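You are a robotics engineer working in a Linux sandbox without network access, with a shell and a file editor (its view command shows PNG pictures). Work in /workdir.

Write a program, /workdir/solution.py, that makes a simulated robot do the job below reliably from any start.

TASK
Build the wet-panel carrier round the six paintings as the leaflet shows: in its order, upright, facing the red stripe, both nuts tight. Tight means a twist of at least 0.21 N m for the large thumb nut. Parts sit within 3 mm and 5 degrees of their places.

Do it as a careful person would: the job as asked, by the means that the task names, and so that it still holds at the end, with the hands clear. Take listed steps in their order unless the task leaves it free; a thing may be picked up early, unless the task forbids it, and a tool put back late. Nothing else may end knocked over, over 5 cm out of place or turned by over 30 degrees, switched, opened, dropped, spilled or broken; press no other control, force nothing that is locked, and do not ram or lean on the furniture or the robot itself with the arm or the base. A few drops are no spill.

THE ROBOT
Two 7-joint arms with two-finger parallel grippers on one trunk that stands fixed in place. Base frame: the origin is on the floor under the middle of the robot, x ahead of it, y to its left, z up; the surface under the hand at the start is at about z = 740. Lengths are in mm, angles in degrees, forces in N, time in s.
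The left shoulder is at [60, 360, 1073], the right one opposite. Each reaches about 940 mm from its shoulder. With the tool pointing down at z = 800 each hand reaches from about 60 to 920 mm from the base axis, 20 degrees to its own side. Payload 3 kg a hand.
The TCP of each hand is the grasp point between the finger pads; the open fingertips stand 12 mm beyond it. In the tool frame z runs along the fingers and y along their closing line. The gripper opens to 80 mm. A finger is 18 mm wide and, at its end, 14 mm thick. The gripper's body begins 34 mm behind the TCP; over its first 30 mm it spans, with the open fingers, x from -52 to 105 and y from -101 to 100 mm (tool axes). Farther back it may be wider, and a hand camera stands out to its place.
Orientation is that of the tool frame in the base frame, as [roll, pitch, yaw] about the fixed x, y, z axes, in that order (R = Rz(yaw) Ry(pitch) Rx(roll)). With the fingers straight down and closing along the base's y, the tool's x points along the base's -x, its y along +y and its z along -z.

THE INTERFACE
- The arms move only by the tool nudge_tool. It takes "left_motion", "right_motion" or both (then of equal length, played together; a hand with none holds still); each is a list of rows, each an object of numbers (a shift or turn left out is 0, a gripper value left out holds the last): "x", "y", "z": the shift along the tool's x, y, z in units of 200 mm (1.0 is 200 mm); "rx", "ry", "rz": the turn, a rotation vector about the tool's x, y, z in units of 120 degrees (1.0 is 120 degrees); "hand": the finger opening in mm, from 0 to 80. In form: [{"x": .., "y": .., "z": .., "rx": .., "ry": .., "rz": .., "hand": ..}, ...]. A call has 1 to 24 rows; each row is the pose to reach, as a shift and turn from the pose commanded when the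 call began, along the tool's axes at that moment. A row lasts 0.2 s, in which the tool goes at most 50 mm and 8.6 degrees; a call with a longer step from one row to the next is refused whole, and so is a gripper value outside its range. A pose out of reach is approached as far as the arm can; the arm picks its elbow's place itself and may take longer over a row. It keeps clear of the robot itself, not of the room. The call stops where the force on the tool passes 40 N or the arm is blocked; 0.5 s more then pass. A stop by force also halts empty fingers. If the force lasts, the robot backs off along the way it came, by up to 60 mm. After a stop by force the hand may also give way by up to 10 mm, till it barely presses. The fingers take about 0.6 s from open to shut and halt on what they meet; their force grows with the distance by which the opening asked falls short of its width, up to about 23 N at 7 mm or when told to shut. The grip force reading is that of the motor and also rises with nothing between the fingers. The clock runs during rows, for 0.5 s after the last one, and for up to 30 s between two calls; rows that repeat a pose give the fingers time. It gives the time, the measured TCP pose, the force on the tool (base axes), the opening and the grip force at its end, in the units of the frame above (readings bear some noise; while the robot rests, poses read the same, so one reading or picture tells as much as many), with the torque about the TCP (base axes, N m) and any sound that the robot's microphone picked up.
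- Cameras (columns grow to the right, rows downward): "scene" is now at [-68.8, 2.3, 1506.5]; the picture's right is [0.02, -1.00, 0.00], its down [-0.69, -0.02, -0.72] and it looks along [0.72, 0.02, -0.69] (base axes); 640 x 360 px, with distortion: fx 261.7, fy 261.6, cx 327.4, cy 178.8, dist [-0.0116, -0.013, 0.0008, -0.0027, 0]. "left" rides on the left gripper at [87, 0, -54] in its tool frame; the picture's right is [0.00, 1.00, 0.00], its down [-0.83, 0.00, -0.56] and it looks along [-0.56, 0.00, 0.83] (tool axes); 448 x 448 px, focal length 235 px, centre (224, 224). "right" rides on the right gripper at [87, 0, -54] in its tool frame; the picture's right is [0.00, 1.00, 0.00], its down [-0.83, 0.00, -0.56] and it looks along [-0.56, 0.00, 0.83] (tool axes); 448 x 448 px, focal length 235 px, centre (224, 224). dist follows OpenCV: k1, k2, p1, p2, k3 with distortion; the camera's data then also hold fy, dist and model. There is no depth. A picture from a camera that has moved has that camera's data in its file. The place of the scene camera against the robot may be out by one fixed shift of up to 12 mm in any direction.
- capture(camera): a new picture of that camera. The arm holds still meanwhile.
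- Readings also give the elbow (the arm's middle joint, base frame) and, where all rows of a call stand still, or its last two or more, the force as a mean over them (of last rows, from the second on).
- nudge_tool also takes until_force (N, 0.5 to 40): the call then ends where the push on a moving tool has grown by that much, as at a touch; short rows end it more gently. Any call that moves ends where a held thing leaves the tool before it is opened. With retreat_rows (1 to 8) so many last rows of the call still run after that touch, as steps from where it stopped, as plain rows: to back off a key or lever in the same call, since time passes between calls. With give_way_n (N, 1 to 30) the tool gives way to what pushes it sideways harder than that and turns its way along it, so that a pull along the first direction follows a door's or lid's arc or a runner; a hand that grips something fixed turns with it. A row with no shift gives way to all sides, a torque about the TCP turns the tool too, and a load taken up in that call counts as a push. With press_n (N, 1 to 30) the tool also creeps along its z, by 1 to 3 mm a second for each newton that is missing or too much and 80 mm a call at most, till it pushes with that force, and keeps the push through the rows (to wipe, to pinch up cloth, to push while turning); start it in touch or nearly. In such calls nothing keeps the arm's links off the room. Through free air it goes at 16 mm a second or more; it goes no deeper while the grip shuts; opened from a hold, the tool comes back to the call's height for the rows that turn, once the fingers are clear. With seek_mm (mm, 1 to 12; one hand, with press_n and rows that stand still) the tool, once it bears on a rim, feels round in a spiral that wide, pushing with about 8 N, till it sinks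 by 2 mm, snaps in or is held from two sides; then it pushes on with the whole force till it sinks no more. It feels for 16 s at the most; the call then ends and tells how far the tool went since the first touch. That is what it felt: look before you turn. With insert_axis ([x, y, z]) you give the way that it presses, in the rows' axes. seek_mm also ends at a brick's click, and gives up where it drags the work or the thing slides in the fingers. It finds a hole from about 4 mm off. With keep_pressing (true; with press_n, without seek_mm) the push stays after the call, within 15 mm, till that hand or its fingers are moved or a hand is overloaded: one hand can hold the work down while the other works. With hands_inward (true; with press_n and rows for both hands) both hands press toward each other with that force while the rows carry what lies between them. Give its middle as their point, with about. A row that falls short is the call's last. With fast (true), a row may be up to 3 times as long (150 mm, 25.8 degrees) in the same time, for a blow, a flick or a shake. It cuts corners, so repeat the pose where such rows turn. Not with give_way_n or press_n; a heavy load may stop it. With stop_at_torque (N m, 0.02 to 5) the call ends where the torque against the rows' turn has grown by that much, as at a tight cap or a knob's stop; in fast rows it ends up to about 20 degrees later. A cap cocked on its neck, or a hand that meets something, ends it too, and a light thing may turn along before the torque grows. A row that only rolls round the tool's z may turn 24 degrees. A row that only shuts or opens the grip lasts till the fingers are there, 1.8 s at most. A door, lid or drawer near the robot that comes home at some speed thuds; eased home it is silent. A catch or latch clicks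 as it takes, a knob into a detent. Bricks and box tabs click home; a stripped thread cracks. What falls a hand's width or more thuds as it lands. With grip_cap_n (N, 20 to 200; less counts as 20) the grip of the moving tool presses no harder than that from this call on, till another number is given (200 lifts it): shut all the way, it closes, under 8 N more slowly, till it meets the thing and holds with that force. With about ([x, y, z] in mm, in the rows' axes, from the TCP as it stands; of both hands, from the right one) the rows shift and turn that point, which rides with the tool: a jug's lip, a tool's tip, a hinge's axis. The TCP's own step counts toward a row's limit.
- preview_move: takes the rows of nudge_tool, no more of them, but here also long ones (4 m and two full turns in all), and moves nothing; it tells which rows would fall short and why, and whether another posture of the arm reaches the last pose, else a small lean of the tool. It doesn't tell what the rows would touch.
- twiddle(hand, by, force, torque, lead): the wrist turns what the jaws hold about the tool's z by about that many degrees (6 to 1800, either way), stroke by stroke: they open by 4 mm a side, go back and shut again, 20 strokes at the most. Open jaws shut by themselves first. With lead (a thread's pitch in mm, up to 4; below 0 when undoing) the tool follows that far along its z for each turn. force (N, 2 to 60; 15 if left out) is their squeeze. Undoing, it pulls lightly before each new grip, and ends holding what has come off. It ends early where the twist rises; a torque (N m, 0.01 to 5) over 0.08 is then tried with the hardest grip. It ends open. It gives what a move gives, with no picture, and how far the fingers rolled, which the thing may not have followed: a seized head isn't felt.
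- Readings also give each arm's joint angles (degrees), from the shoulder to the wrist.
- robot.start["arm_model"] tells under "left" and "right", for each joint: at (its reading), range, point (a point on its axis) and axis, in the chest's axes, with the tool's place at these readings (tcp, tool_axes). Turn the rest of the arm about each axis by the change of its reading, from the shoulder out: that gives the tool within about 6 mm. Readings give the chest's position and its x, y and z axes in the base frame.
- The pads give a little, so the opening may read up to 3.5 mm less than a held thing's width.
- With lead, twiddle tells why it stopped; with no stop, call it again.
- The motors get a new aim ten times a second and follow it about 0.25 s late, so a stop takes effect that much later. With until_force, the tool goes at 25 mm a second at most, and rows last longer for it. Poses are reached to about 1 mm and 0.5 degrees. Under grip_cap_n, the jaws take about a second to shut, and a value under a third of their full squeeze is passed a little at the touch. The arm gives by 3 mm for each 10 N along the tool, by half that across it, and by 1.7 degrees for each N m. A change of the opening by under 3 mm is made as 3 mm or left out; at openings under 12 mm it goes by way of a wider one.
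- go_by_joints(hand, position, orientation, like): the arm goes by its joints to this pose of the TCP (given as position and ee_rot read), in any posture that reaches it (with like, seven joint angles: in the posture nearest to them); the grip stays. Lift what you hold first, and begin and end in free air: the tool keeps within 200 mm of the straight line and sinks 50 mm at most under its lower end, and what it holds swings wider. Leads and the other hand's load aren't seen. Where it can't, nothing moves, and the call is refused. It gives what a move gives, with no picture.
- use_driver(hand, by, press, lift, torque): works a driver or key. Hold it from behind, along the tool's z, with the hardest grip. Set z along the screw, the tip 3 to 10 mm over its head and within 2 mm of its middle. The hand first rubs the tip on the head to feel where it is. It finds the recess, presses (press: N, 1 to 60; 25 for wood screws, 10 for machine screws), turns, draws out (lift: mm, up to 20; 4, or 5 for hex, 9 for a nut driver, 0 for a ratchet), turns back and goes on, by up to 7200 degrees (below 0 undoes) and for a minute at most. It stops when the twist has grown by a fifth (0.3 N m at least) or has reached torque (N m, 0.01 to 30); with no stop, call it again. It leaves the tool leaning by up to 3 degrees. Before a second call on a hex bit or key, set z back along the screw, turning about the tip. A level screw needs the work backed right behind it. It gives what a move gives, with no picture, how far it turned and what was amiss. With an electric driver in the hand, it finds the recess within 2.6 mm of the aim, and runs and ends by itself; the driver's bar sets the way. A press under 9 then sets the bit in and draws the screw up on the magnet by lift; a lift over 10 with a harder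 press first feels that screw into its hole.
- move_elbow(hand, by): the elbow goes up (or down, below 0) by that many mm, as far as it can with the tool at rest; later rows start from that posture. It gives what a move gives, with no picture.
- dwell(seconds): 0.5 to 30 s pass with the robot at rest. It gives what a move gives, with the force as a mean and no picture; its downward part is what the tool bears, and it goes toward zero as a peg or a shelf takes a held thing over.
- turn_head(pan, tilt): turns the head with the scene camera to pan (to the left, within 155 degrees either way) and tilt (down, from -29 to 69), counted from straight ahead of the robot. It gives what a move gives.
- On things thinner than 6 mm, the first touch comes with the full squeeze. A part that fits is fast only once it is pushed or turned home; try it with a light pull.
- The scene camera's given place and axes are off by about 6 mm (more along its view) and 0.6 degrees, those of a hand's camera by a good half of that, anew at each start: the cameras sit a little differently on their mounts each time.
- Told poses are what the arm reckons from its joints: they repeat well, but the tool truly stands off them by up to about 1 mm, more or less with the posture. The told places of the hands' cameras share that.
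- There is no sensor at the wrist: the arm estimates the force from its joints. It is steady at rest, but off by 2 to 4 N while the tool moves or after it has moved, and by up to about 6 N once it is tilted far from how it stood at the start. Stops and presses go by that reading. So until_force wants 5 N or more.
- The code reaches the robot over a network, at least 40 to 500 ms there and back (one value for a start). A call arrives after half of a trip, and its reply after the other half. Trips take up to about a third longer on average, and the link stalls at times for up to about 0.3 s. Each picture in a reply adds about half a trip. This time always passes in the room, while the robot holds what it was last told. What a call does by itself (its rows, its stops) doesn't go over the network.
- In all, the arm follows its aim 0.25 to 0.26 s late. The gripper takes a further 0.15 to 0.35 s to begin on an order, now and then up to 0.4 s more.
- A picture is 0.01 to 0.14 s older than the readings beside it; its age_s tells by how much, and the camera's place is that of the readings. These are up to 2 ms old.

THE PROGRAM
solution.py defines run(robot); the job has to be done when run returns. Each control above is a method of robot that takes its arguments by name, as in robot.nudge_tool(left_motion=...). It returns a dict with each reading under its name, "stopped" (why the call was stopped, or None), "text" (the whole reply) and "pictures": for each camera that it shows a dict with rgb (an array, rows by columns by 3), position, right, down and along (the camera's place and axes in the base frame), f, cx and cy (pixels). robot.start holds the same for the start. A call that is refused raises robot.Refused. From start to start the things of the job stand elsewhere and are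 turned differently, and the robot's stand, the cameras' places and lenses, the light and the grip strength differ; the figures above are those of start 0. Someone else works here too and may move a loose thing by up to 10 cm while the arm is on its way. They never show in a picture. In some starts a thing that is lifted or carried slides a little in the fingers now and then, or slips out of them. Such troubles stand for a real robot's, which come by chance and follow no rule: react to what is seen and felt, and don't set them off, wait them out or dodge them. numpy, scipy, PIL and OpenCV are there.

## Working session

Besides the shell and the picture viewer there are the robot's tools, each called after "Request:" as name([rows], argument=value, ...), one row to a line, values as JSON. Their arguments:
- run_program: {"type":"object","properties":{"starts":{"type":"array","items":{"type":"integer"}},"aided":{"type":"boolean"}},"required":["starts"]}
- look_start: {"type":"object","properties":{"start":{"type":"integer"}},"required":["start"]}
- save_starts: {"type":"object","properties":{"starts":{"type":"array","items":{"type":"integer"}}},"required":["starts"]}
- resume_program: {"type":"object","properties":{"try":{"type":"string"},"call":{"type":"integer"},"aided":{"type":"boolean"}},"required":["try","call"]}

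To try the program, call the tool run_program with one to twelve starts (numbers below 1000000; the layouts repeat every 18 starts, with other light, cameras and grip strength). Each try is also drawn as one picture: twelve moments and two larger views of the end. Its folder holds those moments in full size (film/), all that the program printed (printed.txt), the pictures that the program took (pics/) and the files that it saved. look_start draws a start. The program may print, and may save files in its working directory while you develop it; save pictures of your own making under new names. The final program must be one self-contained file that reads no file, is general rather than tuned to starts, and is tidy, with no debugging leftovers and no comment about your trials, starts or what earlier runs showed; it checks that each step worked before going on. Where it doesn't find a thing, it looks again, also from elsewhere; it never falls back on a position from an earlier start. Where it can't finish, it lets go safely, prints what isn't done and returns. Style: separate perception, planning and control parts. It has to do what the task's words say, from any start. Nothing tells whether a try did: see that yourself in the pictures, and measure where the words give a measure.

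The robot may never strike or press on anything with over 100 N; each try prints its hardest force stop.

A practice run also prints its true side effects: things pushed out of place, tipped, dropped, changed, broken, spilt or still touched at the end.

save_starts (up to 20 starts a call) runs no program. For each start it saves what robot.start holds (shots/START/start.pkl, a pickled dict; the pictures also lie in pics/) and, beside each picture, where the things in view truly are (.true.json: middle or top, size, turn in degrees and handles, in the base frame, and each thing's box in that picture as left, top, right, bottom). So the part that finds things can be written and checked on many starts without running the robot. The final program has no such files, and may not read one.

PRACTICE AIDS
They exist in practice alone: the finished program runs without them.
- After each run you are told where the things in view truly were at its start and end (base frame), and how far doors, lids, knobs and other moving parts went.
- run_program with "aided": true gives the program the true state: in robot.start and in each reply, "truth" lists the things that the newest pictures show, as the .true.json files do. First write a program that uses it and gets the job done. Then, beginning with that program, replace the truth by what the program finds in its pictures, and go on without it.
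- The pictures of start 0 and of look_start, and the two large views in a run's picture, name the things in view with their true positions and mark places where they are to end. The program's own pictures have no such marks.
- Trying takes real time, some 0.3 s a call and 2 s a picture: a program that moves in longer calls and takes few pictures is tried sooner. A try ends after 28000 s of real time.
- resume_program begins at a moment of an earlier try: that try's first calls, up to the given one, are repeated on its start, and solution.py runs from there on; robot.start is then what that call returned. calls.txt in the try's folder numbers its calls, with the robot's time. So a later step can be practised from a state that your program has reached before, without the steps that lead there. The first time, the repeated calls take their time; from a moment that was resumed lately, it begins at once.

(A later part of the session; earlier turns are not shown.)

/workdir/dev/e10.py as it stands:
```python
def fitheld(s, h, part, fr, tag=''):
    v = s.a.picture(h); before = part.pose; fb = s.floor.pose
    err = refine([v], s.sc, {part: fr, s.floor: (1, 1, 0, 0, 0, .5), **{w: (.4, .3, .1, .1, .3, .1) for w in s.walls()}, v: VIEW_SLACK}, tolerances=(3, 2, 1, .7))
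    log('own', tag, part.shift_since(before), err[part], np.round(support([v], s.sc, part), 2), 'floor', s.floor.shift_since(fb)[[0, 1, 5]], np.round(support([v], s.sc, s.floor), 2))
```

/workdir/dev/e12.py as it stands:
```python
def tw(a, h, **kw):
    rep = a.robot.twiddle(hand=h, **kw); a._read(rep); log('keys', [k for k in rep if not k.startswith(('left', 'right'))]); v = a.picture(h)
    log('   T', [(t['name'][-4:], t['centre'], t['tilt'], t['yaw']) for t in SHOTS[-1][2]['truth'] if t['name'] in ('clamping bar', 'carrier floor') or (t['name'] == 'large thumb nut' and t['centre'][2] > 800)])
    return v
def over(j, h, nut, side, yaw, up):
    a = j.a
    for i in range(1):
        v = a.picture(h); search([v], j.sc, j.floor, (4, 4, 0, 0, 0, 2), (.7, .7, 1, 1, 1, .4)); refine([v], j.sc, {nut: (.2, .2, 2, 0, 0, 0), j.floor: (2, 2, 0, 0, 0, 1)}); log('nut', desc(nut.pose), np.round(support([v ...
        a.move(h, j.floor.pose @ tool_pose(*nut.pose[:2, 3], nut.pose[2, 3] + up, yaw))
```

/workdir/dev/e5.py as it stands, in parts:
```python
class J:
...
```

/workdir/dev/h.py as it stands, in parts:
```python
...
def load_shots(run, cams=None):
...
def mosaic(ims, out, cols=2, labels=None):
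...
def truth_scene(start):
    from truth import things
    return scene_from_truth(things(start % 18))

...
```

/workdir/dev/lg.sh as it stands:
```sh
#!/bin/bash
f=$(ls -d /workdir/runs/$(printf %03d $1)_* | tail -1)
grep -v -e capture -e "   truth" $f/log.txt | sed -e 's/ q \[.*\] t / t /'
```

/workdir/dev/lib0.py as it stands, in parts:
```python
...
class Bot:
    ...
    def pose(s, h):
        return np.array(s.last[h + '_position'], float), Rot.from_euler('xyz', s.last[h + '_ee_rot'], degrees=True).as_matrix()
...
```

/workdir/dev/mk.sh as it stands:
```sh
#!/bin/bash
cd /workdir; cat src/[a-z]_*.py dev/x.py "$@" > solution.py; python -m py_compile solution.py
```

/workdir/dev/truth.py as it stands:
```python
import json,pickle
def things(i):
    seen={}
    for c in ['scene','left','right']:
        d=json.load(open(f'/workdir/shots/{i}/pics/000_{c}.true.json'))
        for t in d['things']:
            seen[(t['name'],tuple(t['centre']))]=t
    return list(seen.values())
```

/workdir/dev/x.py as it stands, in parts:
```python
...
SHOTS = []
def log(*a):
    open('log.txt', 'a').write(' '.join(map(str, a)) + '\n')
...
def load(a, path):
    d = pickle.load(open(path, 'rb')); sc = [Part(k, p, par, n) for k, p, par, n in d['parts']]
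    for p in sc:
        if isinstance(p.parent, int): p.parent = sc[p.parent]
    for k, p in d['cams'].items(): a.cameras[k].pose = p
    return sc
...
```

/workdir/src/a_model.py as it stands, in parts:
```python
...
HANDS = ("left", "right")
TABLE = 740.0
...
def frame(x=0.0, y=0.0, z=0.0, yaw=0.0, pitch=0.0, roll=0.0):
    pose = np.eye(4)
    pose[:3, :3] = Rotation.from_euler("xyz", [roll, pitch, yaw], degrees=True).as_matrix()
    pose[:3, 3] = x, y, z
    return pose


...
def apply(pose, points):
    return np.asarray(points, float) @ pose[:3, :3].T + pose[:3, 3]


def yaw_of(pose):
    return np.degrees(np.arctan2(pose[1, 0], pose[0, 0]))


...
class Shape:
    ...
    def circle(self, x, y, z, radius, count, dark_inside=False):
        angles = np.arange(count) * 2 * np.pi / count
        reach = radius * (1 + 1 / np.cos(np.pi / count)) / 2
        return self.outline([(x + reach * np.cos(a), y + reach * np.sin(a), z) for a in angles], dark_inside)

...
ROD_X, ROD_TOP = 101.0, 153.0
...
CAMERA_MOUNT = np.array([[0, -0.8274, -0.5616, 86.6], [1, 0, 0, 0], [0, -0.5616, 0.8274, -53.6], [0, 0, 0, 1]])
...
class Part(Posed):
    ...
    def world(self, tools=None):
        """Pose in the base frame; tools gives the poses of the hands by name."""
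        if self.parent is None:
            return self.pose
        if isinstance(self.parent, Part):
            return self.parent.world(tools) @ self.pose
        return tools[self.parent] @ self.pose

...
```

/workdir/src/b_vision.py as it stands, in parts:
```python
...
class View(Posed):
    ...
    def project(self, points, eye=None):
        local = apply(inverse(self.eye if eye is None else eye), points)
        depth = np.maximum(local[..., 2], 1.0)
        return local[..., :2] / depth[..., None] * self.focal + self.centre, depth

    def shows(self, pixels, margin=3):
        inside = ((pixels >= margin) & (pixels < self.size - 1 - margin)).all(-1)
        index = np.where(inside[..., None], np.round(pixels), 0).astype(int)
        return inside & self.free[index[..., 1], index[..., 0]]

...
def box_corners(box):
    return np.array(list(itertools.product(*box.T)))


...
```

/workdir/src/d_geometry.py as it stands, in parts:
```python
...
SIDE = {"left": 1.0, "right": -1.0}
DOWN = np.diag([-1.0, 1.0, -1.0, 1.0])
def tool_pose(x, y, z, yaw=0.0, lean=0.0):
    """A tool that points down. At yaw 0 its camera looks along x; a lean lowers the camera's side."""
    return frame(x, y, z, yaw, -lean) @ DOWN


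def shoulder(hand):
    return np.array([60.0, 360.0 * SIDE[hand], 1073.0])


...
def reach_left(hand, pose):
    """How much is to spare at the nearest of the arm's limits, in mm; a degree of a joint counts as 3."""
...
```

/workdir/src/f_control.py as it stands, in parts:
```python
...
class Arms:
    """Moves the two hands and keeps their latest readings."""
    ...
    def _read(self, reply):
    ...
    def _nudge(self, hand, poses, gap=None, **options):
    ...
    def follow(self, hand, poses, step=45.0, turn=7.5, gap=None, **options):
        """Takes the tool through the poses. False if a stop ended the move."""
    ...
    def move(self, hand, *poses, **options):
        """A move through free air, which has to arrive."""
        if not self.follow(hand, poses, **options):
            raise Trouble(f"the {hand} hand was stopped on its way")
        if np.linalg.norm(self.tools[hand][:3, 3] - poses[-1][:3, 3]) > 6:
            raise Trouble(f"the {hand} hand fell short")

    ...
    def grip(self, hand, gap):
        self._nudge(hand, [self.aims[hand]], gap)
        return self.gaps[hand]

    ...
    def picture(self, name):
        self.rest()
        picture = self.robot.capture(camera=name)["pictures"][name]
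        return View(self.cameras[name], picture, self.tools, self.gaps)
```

```bash
cd /workdir; cat > dev/e13.py <<'E'
def test(robot):
    a = Arms(robot); sc = load(a, '/workdir/runs/026_start3/s13.pkl'); j = J(a, sc); h = 'right'
    nut = [p for p in sc if p.kind == 'nut' and p.pose[0, 3] < 0][0]
    over(j, h, nut, -1, 0, 21)
    P = lambda y, up=15, dx=0: j.floor.pose @ tool_pose(-ROD_X + dx, 0, 137 + up, y)
    def say(y):
        m = a.reply['right_moment'][2]; F = a.forces[h]; a.picture(h); T = SHOTS[-1][2]['truth']
        log('Y', y, 'tool %.1f' % (yaw_of(a.tools[h] @ DOWN) - 9), 'Mz', m, 'F', F, 'gap', a.gaps[h], [(t['yaw'], t['centre'][:2]) if 'floor' in t['name'] else t['yaw'] for t in T if t['name'] == 'carrier floor' or (t['name'] == 'large thumb nut' and t['centre'][0] < 600)])
    def turn(to, n, up=15, dx=0, **kw):
        y0 = yaw_of(a.aims[h] @ DOWN) - yaw_of(j.floor.pose)
        a._nudge(h, [P(y0 + (to - y0) * (k + 1) / n, up, dx) for k in range(n)], **kw)
    def loosen():
        a.grip(h, 38); over(j, h, nut, -1, 0, 20); nut.pose = frame(-ROD_X, 0, 137); a.move(h, P(-40)); a.grip(h, 0); turn(35, 10); say('loose'); a.grip(h, 38)
    for name, up, n, kw in (('slow', 15, 24, {}), ('mid', 15, 10, {}), ('quick', 15, 4, {}), ('fast', 15, 2, {'fast': True}), ('deep', 13.5, 10, {}), ('shallow', 19, 10, {})):
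        loosen()
        for i in range(3):
            a.move(h, P(44, up)); a.grip(h, 0); turn(-44, n, up, **kw); say((name, i)); a.grip(h, 38)
    for up in (20, 18):
        loosen(); a.move(h, P(0, up))
        for i in range(2):
            rep = robot.twiddle(hand=h, by=180, force=60 if i else 15, torque=1.0, lead=1.0); a._read(rep); say(('twiddle', up, rep['stopped']))
            a.move(h, P(0, up))
E
dev/mk.sh dev/e5.py dev/e8.py dev/e10.py dev/e12.py dev/e13.py
```

```text
(no output)
```

Request:
resume_program(try="026_start3", call=292, aided=true)

```text
start 3: the program crashed; ended at 814 s after 100 calls; force stops 0; side effects: pc nut0 is still touched; picture: runs/029_start3/film.png
truly, at the start (base frame, mm): carrier floor middle [631.0, 11.0, 816.0], turned 9.0 degrees; grooved end wall middle [589.0, 406.0, 805.0], turned -77.0 degrees; plywood guard middle [553.0, 224.0, 763.0], turned -81.0 degrees; grooved end wall middle [513.0, -439.0, 805.0], turned 66.0 degrees; plywood guard middle [567.0, -238.0, 763.0], turned -81.0 degrees; landscape painting middle [666.0, -222.0, 795.0], turned -81.0 degrees; landscape painting middle [593.0, 230.0, 795.0], turned -81.0 degrees; landscape painting middle [725.0, -213.0, 795.0], turned -81.0 degrees; landscape painting middle [712.0, 248.0, 795.0], turned -81.0 degrees; landscape painting middle [607.0, -232.0, 795.0], turned -81.0 degrees; landscape painting middle [652.0, 239.0, 795.0], turned -81.0 degrees; clamping bar middle [433.0, -4.0, 746.0], turned -92.0 degrees; carrying handle middle [471.0, 300.0, 767.0], turned 88.0 degrees; large thumb nut middle [508.0, -143.0, 747.0], turned 0.0 degrees; large thumb nut middle [629.0, -510.0, 747.0], turned 38.0 degrees; slotted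 drying block middle [633.0, 236.0, 750.0], turned -81.0 degrees
truly, at the end (base frame, mm): carrier floor middle [626.0, 8.0, 816.0], turned 8.0 degrees; grooved end wall middle [703.0, 20.0, 804.0], turned -172.0 degrees; plywood guard middle [635.0, -54.0, 773.0], turned 8.0 degrees; grooved end wall middle [549.0, -3.0, 804.0], turned 8.0 degrees; plywood guard middle [567.0, -238.0, 763.0], turned -81.0 degrees; landscape painting middle [666.0, -222.0, 795.0], turned -81.0 degrees; landscape painting middle [593.0, 230.0, 795.0], turned -81.0 degrees; landscape painting middle [725.0, -213.0, 795.0], turned -81.0 degrees; landscape painting middle [711.0, 248.0, 795.0], turned -81.0 degrees; landscape painting middle [607.0, -232.0, 795.0], turned -81.0 degrees; landscape painting middle [652.0, 239.0, 795.0], turned -81.0 degrees; clamping bar middle [626.0, 8.0, 865.0], turned 8.0 degrees; carrying handle middle [626.0, 9.0, 898.0], turned -172.0 degrees; large thumb nut middle [526.0, -6.0, 884.0], turned -3.0 degrees; large thumb nut middle [726.0, 23.0, 884.0], turned -35.0 degrees; slotted drying block middle [646.0, -225.0, 750.0], turned -81.0 degrees
Traceback (most recent call last):
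  File "solution.py", line 980, in run
    try: test(Spy(robot))
         ~~~~^^^^^^^^^^^^
  File "solution.py", line 1085, in test
    a.move(h, P(44, up)); a.grip(h, 0); turn(-44, n, up, **kw); say((name, i)); a.grip(h, 38)
                                        ~~~~^^^^^^^^^^^^^^^^^^
  File "solution.py", line 1079, in turn
    a._nudge(h, [P(y0 + (to - y0) * (k + 1) / n, up, dx) for k in range(n)], **kw)
    ~~~~~~~~^^^^^^^^^^^^^^^^^^^^^^^^^^^^^^^^^^^^^^^^^^^^^^^^^^^^^^^^^^^^^^^^^^^^^^
  File "solution.py", line 816, in _nudge
    reply = self.robot.nudge_tool(**{hand + "_motion": rows}, **options)
  File "solution.py", line 925, in call
    try: rep = f(**kw)
               ~^^^^^^
Refused: row 1 steps farther than a row can; nothing moved
```

```bash
cd /workdir; dev/lg.sh 29 | grep -e "^Y" -e "^     " -e REFUSED | cut -c1-200
```

```text
Y loose tool 35.0 Mz -0.12 F [ 0.4  0.4 -0.1] gap 26.5 [(9.0, [629.0, 8.0]), 29.0]
Y ('slow', 0) tool -43.8 Mz 0.34 F [ 0.3  1.  -1. ] gap 26.5 [(9.0, [629.0, 8.0]), -49.0]
Y ('slow', 1) tool -43.6 Mz 0.16 F [-0.4 -0.5 -1.7] gap 27.3 [(9.0, [628.0, 8.0]), -69.0]
Y ('slow', 2) tool -43.5 Mz 0.2 F [ 0.5  2.8 -0.8] gap 27.3 [(9.0, [628.0, 8.0]), -70.0]
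Y loose tool 35.1 Mz -0.16 F [-2.  -2.7  0.5] gap 26.5 [(9.0, [628.0, 8.0]), -2.0]
Y ('mid', 0) tool -43.7 Mz 0.03 F [-1.6 -0.3  0.5] gap 27.3 [(9.0, [628.0, 8.0]), -70.0]
Y ('mid', 1) tool -43.9 Mz 0.18 F [ 0.1  1.6 -0.9] gap 27.3 [(9.0, [628.0, 8.0]), -71.0]
Y ('mid', 2) tool -43.9 Mz 0.23 F [-1.1  1.4 -0.2] gap 27.3 [(9.0, [627.0, 8.0]), -71.0]
Y loose tool 34.9 Mz -0.08 F [-0.6 -2.4 -1.3] gap 26.5 [(9.0, [627.0, 8.0]), -2.0]
Y ('quick', 0) tool -44.2 Mz 0.06 F [-0.3  1.4 -0.5] gap 27.3 [(9.0, [627.0, 8.0]), -64.0]
Y ('quick', 1) tool -44.1 Mz 0.18 F [ 1.6 -1.1 -1.3] gap 27.3 [(8.0, [627.0, 9.0]), -71.0]
Y ('quick', 2) tool -43.9 Mz -0.04 F [-0.1  0.2 -1.5] gap 26.9 [(8.0, [626.0, 8.0]), -73.0]
Y loose tool 34.5 Mz -0.23 F [-2.3 -4.1  0.9] gap 26.5 [(8.0, [626.0, 8.0]), -3.0]
  #100 REFUSED nudge_tool row 1 steps farther than a row can; nothing moved
```

```bash
cd /workdir; python - <<'E'
s=open('dev/e13.py').read()
s=s.replace("(('slow', 15, 24, {}), ('mid', 15, 10, {}), ('quick', 15, 4, {}), ('fast', 15, 2, {'fast': True}), ('deep', 13.5, 10, {}), ('shallow', 19, 10, {}))","(('deep', 13, 10, {}), ('17', 17, 10, {}), ('shallow', 20, 10, {}))").replace("for i in range(3):","for i in range(2):")
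s+='''    a.move(h, P(0, 21)); a.grip(h, 0)
    for up in range(20, 12, -1): a.follow(h, [P(0, up)]); log('Y push', up, a.tools[h][2, 3] - TABLE - 137, a.forces[h])
'''
open('dev/e13.py','w').write(s)
E
dev/mk.sh dev/e5.py dev/e8.py dev/e10.py dev/e12.py dev/e13.py
```

```text
(no output)
```

Request:
resume_program(try="026_start3", call=292, aided=true)

```text
start 3: the program ran to its end; ended at 885 s after 117 calls; force stops 1, the hardest at 42 N; side effects: pc nut0 is still touched; picture: runs/030_start3/film.png
truly, at the start (base frame, mm): carrier floor middle [631.0, 11.0, 816.0], turned 9.0 degrees; grooved end wall middle [589.0, 406.0, 805.0], turned -77.0 degrees; plywood guard middle [553.0, 224.0, 763.0], turned -81.0 degrees; grooved end wall middle [513.0, -439.0, 805.0], turned 66.0 degrees; plywood guard middle [567.0, -238.0, 763.0], turned -81.0 degrees; landscape painting middle [666.0, -222.0, 795.0], turned -81.0 degrees; landscape painting middle [593.0, 230.0, 795.0], turned -81.0 degrees; landscape painting middle [725.0, -213.0, 795.0], turned -81.0 degrees; landscape painting middle [712.0, 248.0, 795.0], turned -81.0 degrees; landscape painting middle [607.0, -232.0, 795.0], turned -81.0 degrees; landscape painting middle [652.0, 239.0, 795.0], turned -81.0 degrees; clamping bar middle [433.0, -4.0, 746.0], turned -92.0 degrees; carrying handle middle [471.0, 300.0, 767.0], turned 88.0 degrees; large thumb nut middle [508.0, -143.0, 747.0], turned 0.0 degrees; large thumb nut middle [629.0, -510.0, 747.0], turned 38.0 degrees; slotted drying block middle [633.0, 236.0, 750.0], turned -81.0 degrees
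truly, at the end (base frame, mm): carrier floor middle [625.0, 8.0, 816.0], turned 9.0 degrees; grooved end wall middle [702.0, 20.0, 804.0], turned -171.0 degrees; grooved end wall middle [548.0, -4.0, 804.0], turned 9.0 degrees; plywood guard middle [567.0, -238.0, 763.0], turned -81.0 degrees; landscape painting middle [666.0, -222.0, 795.0], turned -81.0 degrees; landscape painting middle [593.0, 230.0, 795.0], turned -81.0 degrees; landscape painting middle [725.0, -213.0, 795.0], turned -81.0 degrees; landscape painting middle [711.0, 248.0, 795.0], turned -81.0 degrees; landscape painting middle [607.0, -232.0, 795.0], turned -81.0 degrees; landscape painting middle [652.0, 239.0, 795.0], turned -81.0 degrees; clamping bar middle [625.0, 8.0, 865.0], turned 9.0 degrees; carrying handle middle [626.0, 9.0, 898.0], turned -171.0 degrees; large thumb nut middle [525.0, -8.0, 884.0], turned -64.0 degrees; slotted drying block middle [646.0, -225.0, 750.0], turned -81.0 degrees; slotted drying block middle [632.0, 236.0, 750.0], turned -81.0 degrees; leaflet middle [941.0, 54.0, 873.0], turned -102.0 degrees
```

```bash
cd /workdir; dev/lg.sh 30 | grep -e "^Y" -e "^     " -e REFUSED | cut -c1-200
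```

```text
Y loose tool 35.3 Mz -0.12 F [0.  0.8 2.4] gap 26.5 [(9.0, [629.0, 8.0]), 29.0]
Y ('deep', 0) tool -43.6 Mz 0.01 F [-0.7  0.2  0.4] gap 26.9 [(9.0, [629.0, 8.0]), -49.0]
Y ('deep', 1) tool -43.9 Mz 0.04 F [-1.3 -0.2  1.3] gap 27.3 [(9.0, [628.0, 8.0]), -65.0]
Y loose tool 35.1 Mz -0.14 F [-1.8 -2.9  0.5] gap 26.5 [(9.0, [628.0, 8.0]), -2.0]
Y ('17', 0) tool -44.0 Mz 0.13 F [ 1.7  1.4 -2. ] gap 27.3 [(9.0, [628.0, 8.0]), -65.0]
Y ('17', 1) tool -43.9 Mz 0.16 F [-1.3  0.4  1.6] gap 27.3 [(9.0, [628.0, 8.0]), -65.0]
Y loose tool 35.1 Mz -0.14 F [-1.5 -2.3  0.6] gap 26.5 [(9.0, [628.0, 8.0]), -2.0]
Y ('shallow', 0) tool -44.0 Mz -0.05 F [-1.  -0.7 -0.8] gap 26.5 [(9.0, [628.0, 8.0]), -57.0]
Y ('shallow', 1) tool -44.0 Mz 0.0 F [-0.4 -0.6  0. ] gap 26.5 [(9.0, [627.0, 8.0]), -58.0]
Y loose tool 35.1 Mz -0.07 F [-1.  -2.   0.7] gap 26.5 [(9.0, [627.0, 8.0]), -2.0]
      fingers rolled: 180.0 | strokes: 3
Y ('twiddle', 20, None) tool -0.2 Mz -0.22 F [-0.5  0.9 -0.9] gap 41.7 [(9.0, [627.0, 8.0]), -43.0]
      fingers rolled: 180.0 | strokes: 3
Y ('twiddle', 20, None) tool -0.2 Mz -0.19 F [ 0.   1.1 -0.5] gap 41.7 [(9.0, [626.0, 8.0]), -60.0]
Y loose tool 34.8 Mz -0.31 F [-1.3 -2.6  0.2] gap 26.5 [(9.0, [626.0, 8.0]), -2.0]
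      fingers rolled: 180.0 | strokes: 3
Y ('twiddle', 18, None) tool -0.2 Mz -0.05 F [-1.4  0.4 -1.3] gap 42.5 [(9.0, [625.0, 8.0]), -53.0]
      fingers rolled: 180.0 | strokes: 3
Y ('twiddle', 18, None) tool -0.4 Mz -0.16 F [-1.5 -0.2 -1.9] gap 42.5 [(9.0, [625.0, 8.0]), -64.0]
Y push 20 20.399999999999977 [-2.  -0.3 -1.8]
Y push 19 20.399999999999977 [-2.  -0.6  0.3]
Y push 18 20.399999999999977 [-2.3 -0.8  1.9]
Y push 17 20.0 [-7.6 -5.8 11.4]
Y push 16 19.899999999999977 [-13.6 -10.6  19.4]
      stopped in row 1 (right hand): the force on the tool passed its limit at 42 N (the readings are from after the stop); the commanded pose is now the measured one
Y push 15 19.899999999999977 [-4.5 -1.2  2.5]
Y push 14 19.799999999999955 [-11.9  -7.   14.8]
Y push 13 19.799999999999955 [-16.9 -12.9  29.8]
```

```bash
cd /workdir/dev; cat > t12.py <<'E'
from h import *
V,cams=load_shots('../runs/012_start3'); v0=V[0]
xs,ys=np.meshgrid(np.arange(340,960,60),np.arange(680,-620,-60),indexing='ij')
P=np.stack([xs,ys,np.full(xs.shape,755.)],-1).reshape(-1,3)
def cover(T):
    eye=T@CAMERA_MOUNT; px,d=v0.project(P,eye); r=np.linalg.norm(P-eye[:3,3],axis=1)
    return v0.shows(px,12)*(d>50)*np.clip((680-r)/150,0,1)
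def show(L):
    c=0
    for h in HANDS:
        s=SIDE[h]
        for x,y,z,yaw,lean in L:
            T=tool_pose(x,y*s+50,z,yaw*s,lean); c=c+cover(T); print(round(reach_left(h,T)),end=' ')
    print(); print(np.round(c.reshape(xs.shape)[::-1]).astype(int))
show(((480, 520, 1100, -10, -10), (600, 330, 1080, -70, -10), (620, 130, 1100, -30, -20), (600, 130, 1080, 60, -10)))
show(((470, 470, 1080, 0, -15),(700, 520, 1080, -60, -15), (720, 250, 1080, -80, -15), (470, 120, 1080, -20, -15), (640, 130, 1080, 70, -15)))
show(((520, 450, 1080, 0, -20),(720, 470, 1080, -50, -20), (740, 180, 1080, -60, -20), (500, 130, 1080, -30, -20), (620, 200, 1080, 75, -20)))
E
python t12.py
```

```text
186 173 92 132 189 178 55 106 
[[0 0 0 0 2 2 1 2 2 2 2 2 2 2 2 1 2 2 0 0 0 0]
 [0 0 0 2 2 3 3 2 2 3 4 4 3 2 2 3 3 2 2 0 0 0]
 [1 2 2 3 3 3 3 3 4 5 5 5 5 4 3 3 3 3 3 2 2 1]
 [1 2 2 3 4 4 3 3 5 5 5 5 5 5 3 3 4 4 3 2 2 1]
 [1 2 2 4 4 4 3 3 4 5 5 5 5 4 3 3 4 4 4 2 2 1]
 [1 1 3 4 4 4 4 4 4 6 6 6 6 4 4 4 4 4 4 3 1 1]
 [1 1 3 4 4 4 4 5 5 6 6 6 6 5 5 4 4 4 4 3 1 1]
 [1 1 3 4 4 4 4 5 5 4 5 5 4 5 5 4 4 4 4 3 1 1]
 [1 1 2 3 4 4 4 5 5 4 4 4 4 5 5 4 4 4 3 2 1 1]
 [1 1 1 3 3 3 4 4 4 4 4 4 4 4 4 4 3 3 3 1 1 1]
 [1 1 1 3 3 3 3 4 3 4 3 3 4 3 4 3 3 3 3 1 1 1]]
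204 82 89 206 117 206 97 66 197 92 
[[1 1 2 2 3 2 2 2 2 2 3 3 2 2 2 2 2 3 2 2 1 1]
 [1 1 3 3 3 3 3 3 3 4 4 4 4 3 3 3 3 3 3 3 1 1]
 [2 2 2 3 4 4 3 3 5 5 5 5 5 5 3 3 4 4 3 2 2 2]
 [2 2 2 4 4 5 3 3 5 6 6 6 6 5 3 3 5 4 4 2 2 2]
 [2 2 3 4 5 5 4 4 5 6 6 6 6 5 4 4 5 5 4 3 2 2]
 [2 2 3 5 5 5 5 4 4 6 6 6 6 4 4 5 5 5 5 3 2 2]
 [2 2 3 5 5 5 6 4 5 6 5 5 6 5 4 6 5 5 5 3 2 2]
 [2 2 2 4 4 5 6 6 6 4 5 5 4 6 6 6 5 4 4 2 2 2]
 [2 2 2 3 5 5 6 6 5 4 5 5 4 5 6 6 5 5 3 2 2 2]
 [1 2 2 4 5 5 4 5 5 4 5 5 4 5 5 4 5 5 4 2 2 1]
 [1 2 1 2 3 3 3 4 4 3 3 3 3 4 4 3 3 3 2 1 2 1]]
199 54 26 201 131 213 60 -5 159 105 
[[1 1 2 2 2 2 3 3 3 3 2 2 3 3 3 3 2 2 2 2 1 1]
 [1 2 3 3 3 3 3 3 3 4 5 5 4 3 3 3 3 3 3 3 2 1]
 [2 2 3 4 4 5 4 4 5 6 6 6 6 5 4 4 5 4 4 3 2 2]
 [1 2 4 4 5 5 4 4 5 6 6 6 6 5 4 4 5 5 4 4 2 1]
 [1 3 3 4 5 5 4 3 5 6 6 6 6 5 3 4 5 5 4 3 3 1]
 [2 3 3 4 5 5 5 5 5 6 6 6 6 5 5 5 5 5 4 3 3 2]
 [2 3 3 4 5 5 5 5 6 6 6 6 6 6 5 5 5 5 4 3 3 2]
 [2 3 3 4 4 5 6 6 6 6 6 6 6 6 6 6 5 4 4 3 3 2]
 [1 2 3 3 4 5 6 6 5 5 6 6 5 5 6 6 5 4 3 3 2 1]
 [1 1 3 4 4 4 4 5 5 4 3 3 4 5 5 4 4 4 4 3 1 1]
 [1 1 2 3 3 3 3 4 4 3 3 3 3 4 4 3 3 3 3 2 1 1]]
```

```bash
cd /workdir/dev; python - <<'E'
from truth import things
for i in range(18): print(i,[(t['centre'],t['size'],t['yaw']) for t in things(i) if t['name']=='leaflet'], len(things(i)))
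E
cat >> h.py <<'E'

def plan_view(scene, extra=(), k=0.33, title=''):
    """top view; x up, y left"""
    im = np.full((int(800 * k), int(1400 * k), 3), 255, np.uint8)
    px = lambda P: np.c_[(740 - P[:, 1]) * k, (1080 - P[:, 0]) * k]
    col = dict(floor=(200, 120, 0), wall=(150, 80, 0), guard=(200, 160, 60), painting=(0, 0, 255), bar=(0, 160, 0), handle=(0, 0, 0), nut=(255, 0, 0), stand=(160, 160, 160), rack=(160, 160, 160), leaflet=(200, 0, 200))
    def draw(pose, boxes, c):
        for b in boxes: cv2.polylines(im, [cv2.convexHull((px(apply(pose, box_corners(b))) * 8).astype(np.int32))], True, c, 1, cv2.LINE_AA, 3)
    for h in HANDS: cv2.circle(im, tuple(px(shoulder(h)[None])[0].astype(int).tolist()), int(800 * k), (200, 220, 255), 1)
    for p in scene:
        draw(p.world(), p.shape.hull, col[p.kind])
        if p.kind == 'floor': draw(p.world(), [np.array([(-60, -80, 0), (60, -76, 1.)])], (255, 0, 0))
    for pose, boxes, c in extra: draw(pose, boxes, c)
    cv2.putText(im, title, (4, 14), cv2.FONT_HERSHEY_SIMPLEX, 0.45, (0, 0, 0), 1, cv2.LINE_AA)
    im[-1] = im[:, -1] = 128
    return im
E
python - <<'E'
from h import *
mosaic([plan_view(truth_scene(i),title=str(i)) for i in range(18)],'../tmp/a.png',3)
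E
```

```text
0 [] 16
1 [] 16
2 [] 16
3 [] 16
4 [] 16
5 [] 16
6 [] 16
7 [] 16
8 [] 16
9 [] 16
10 [] 16
11 [] 16
12 [] 16
13 [] 16
14 [] 16
15 [] 16
16 [] 16
17 [] 16
```

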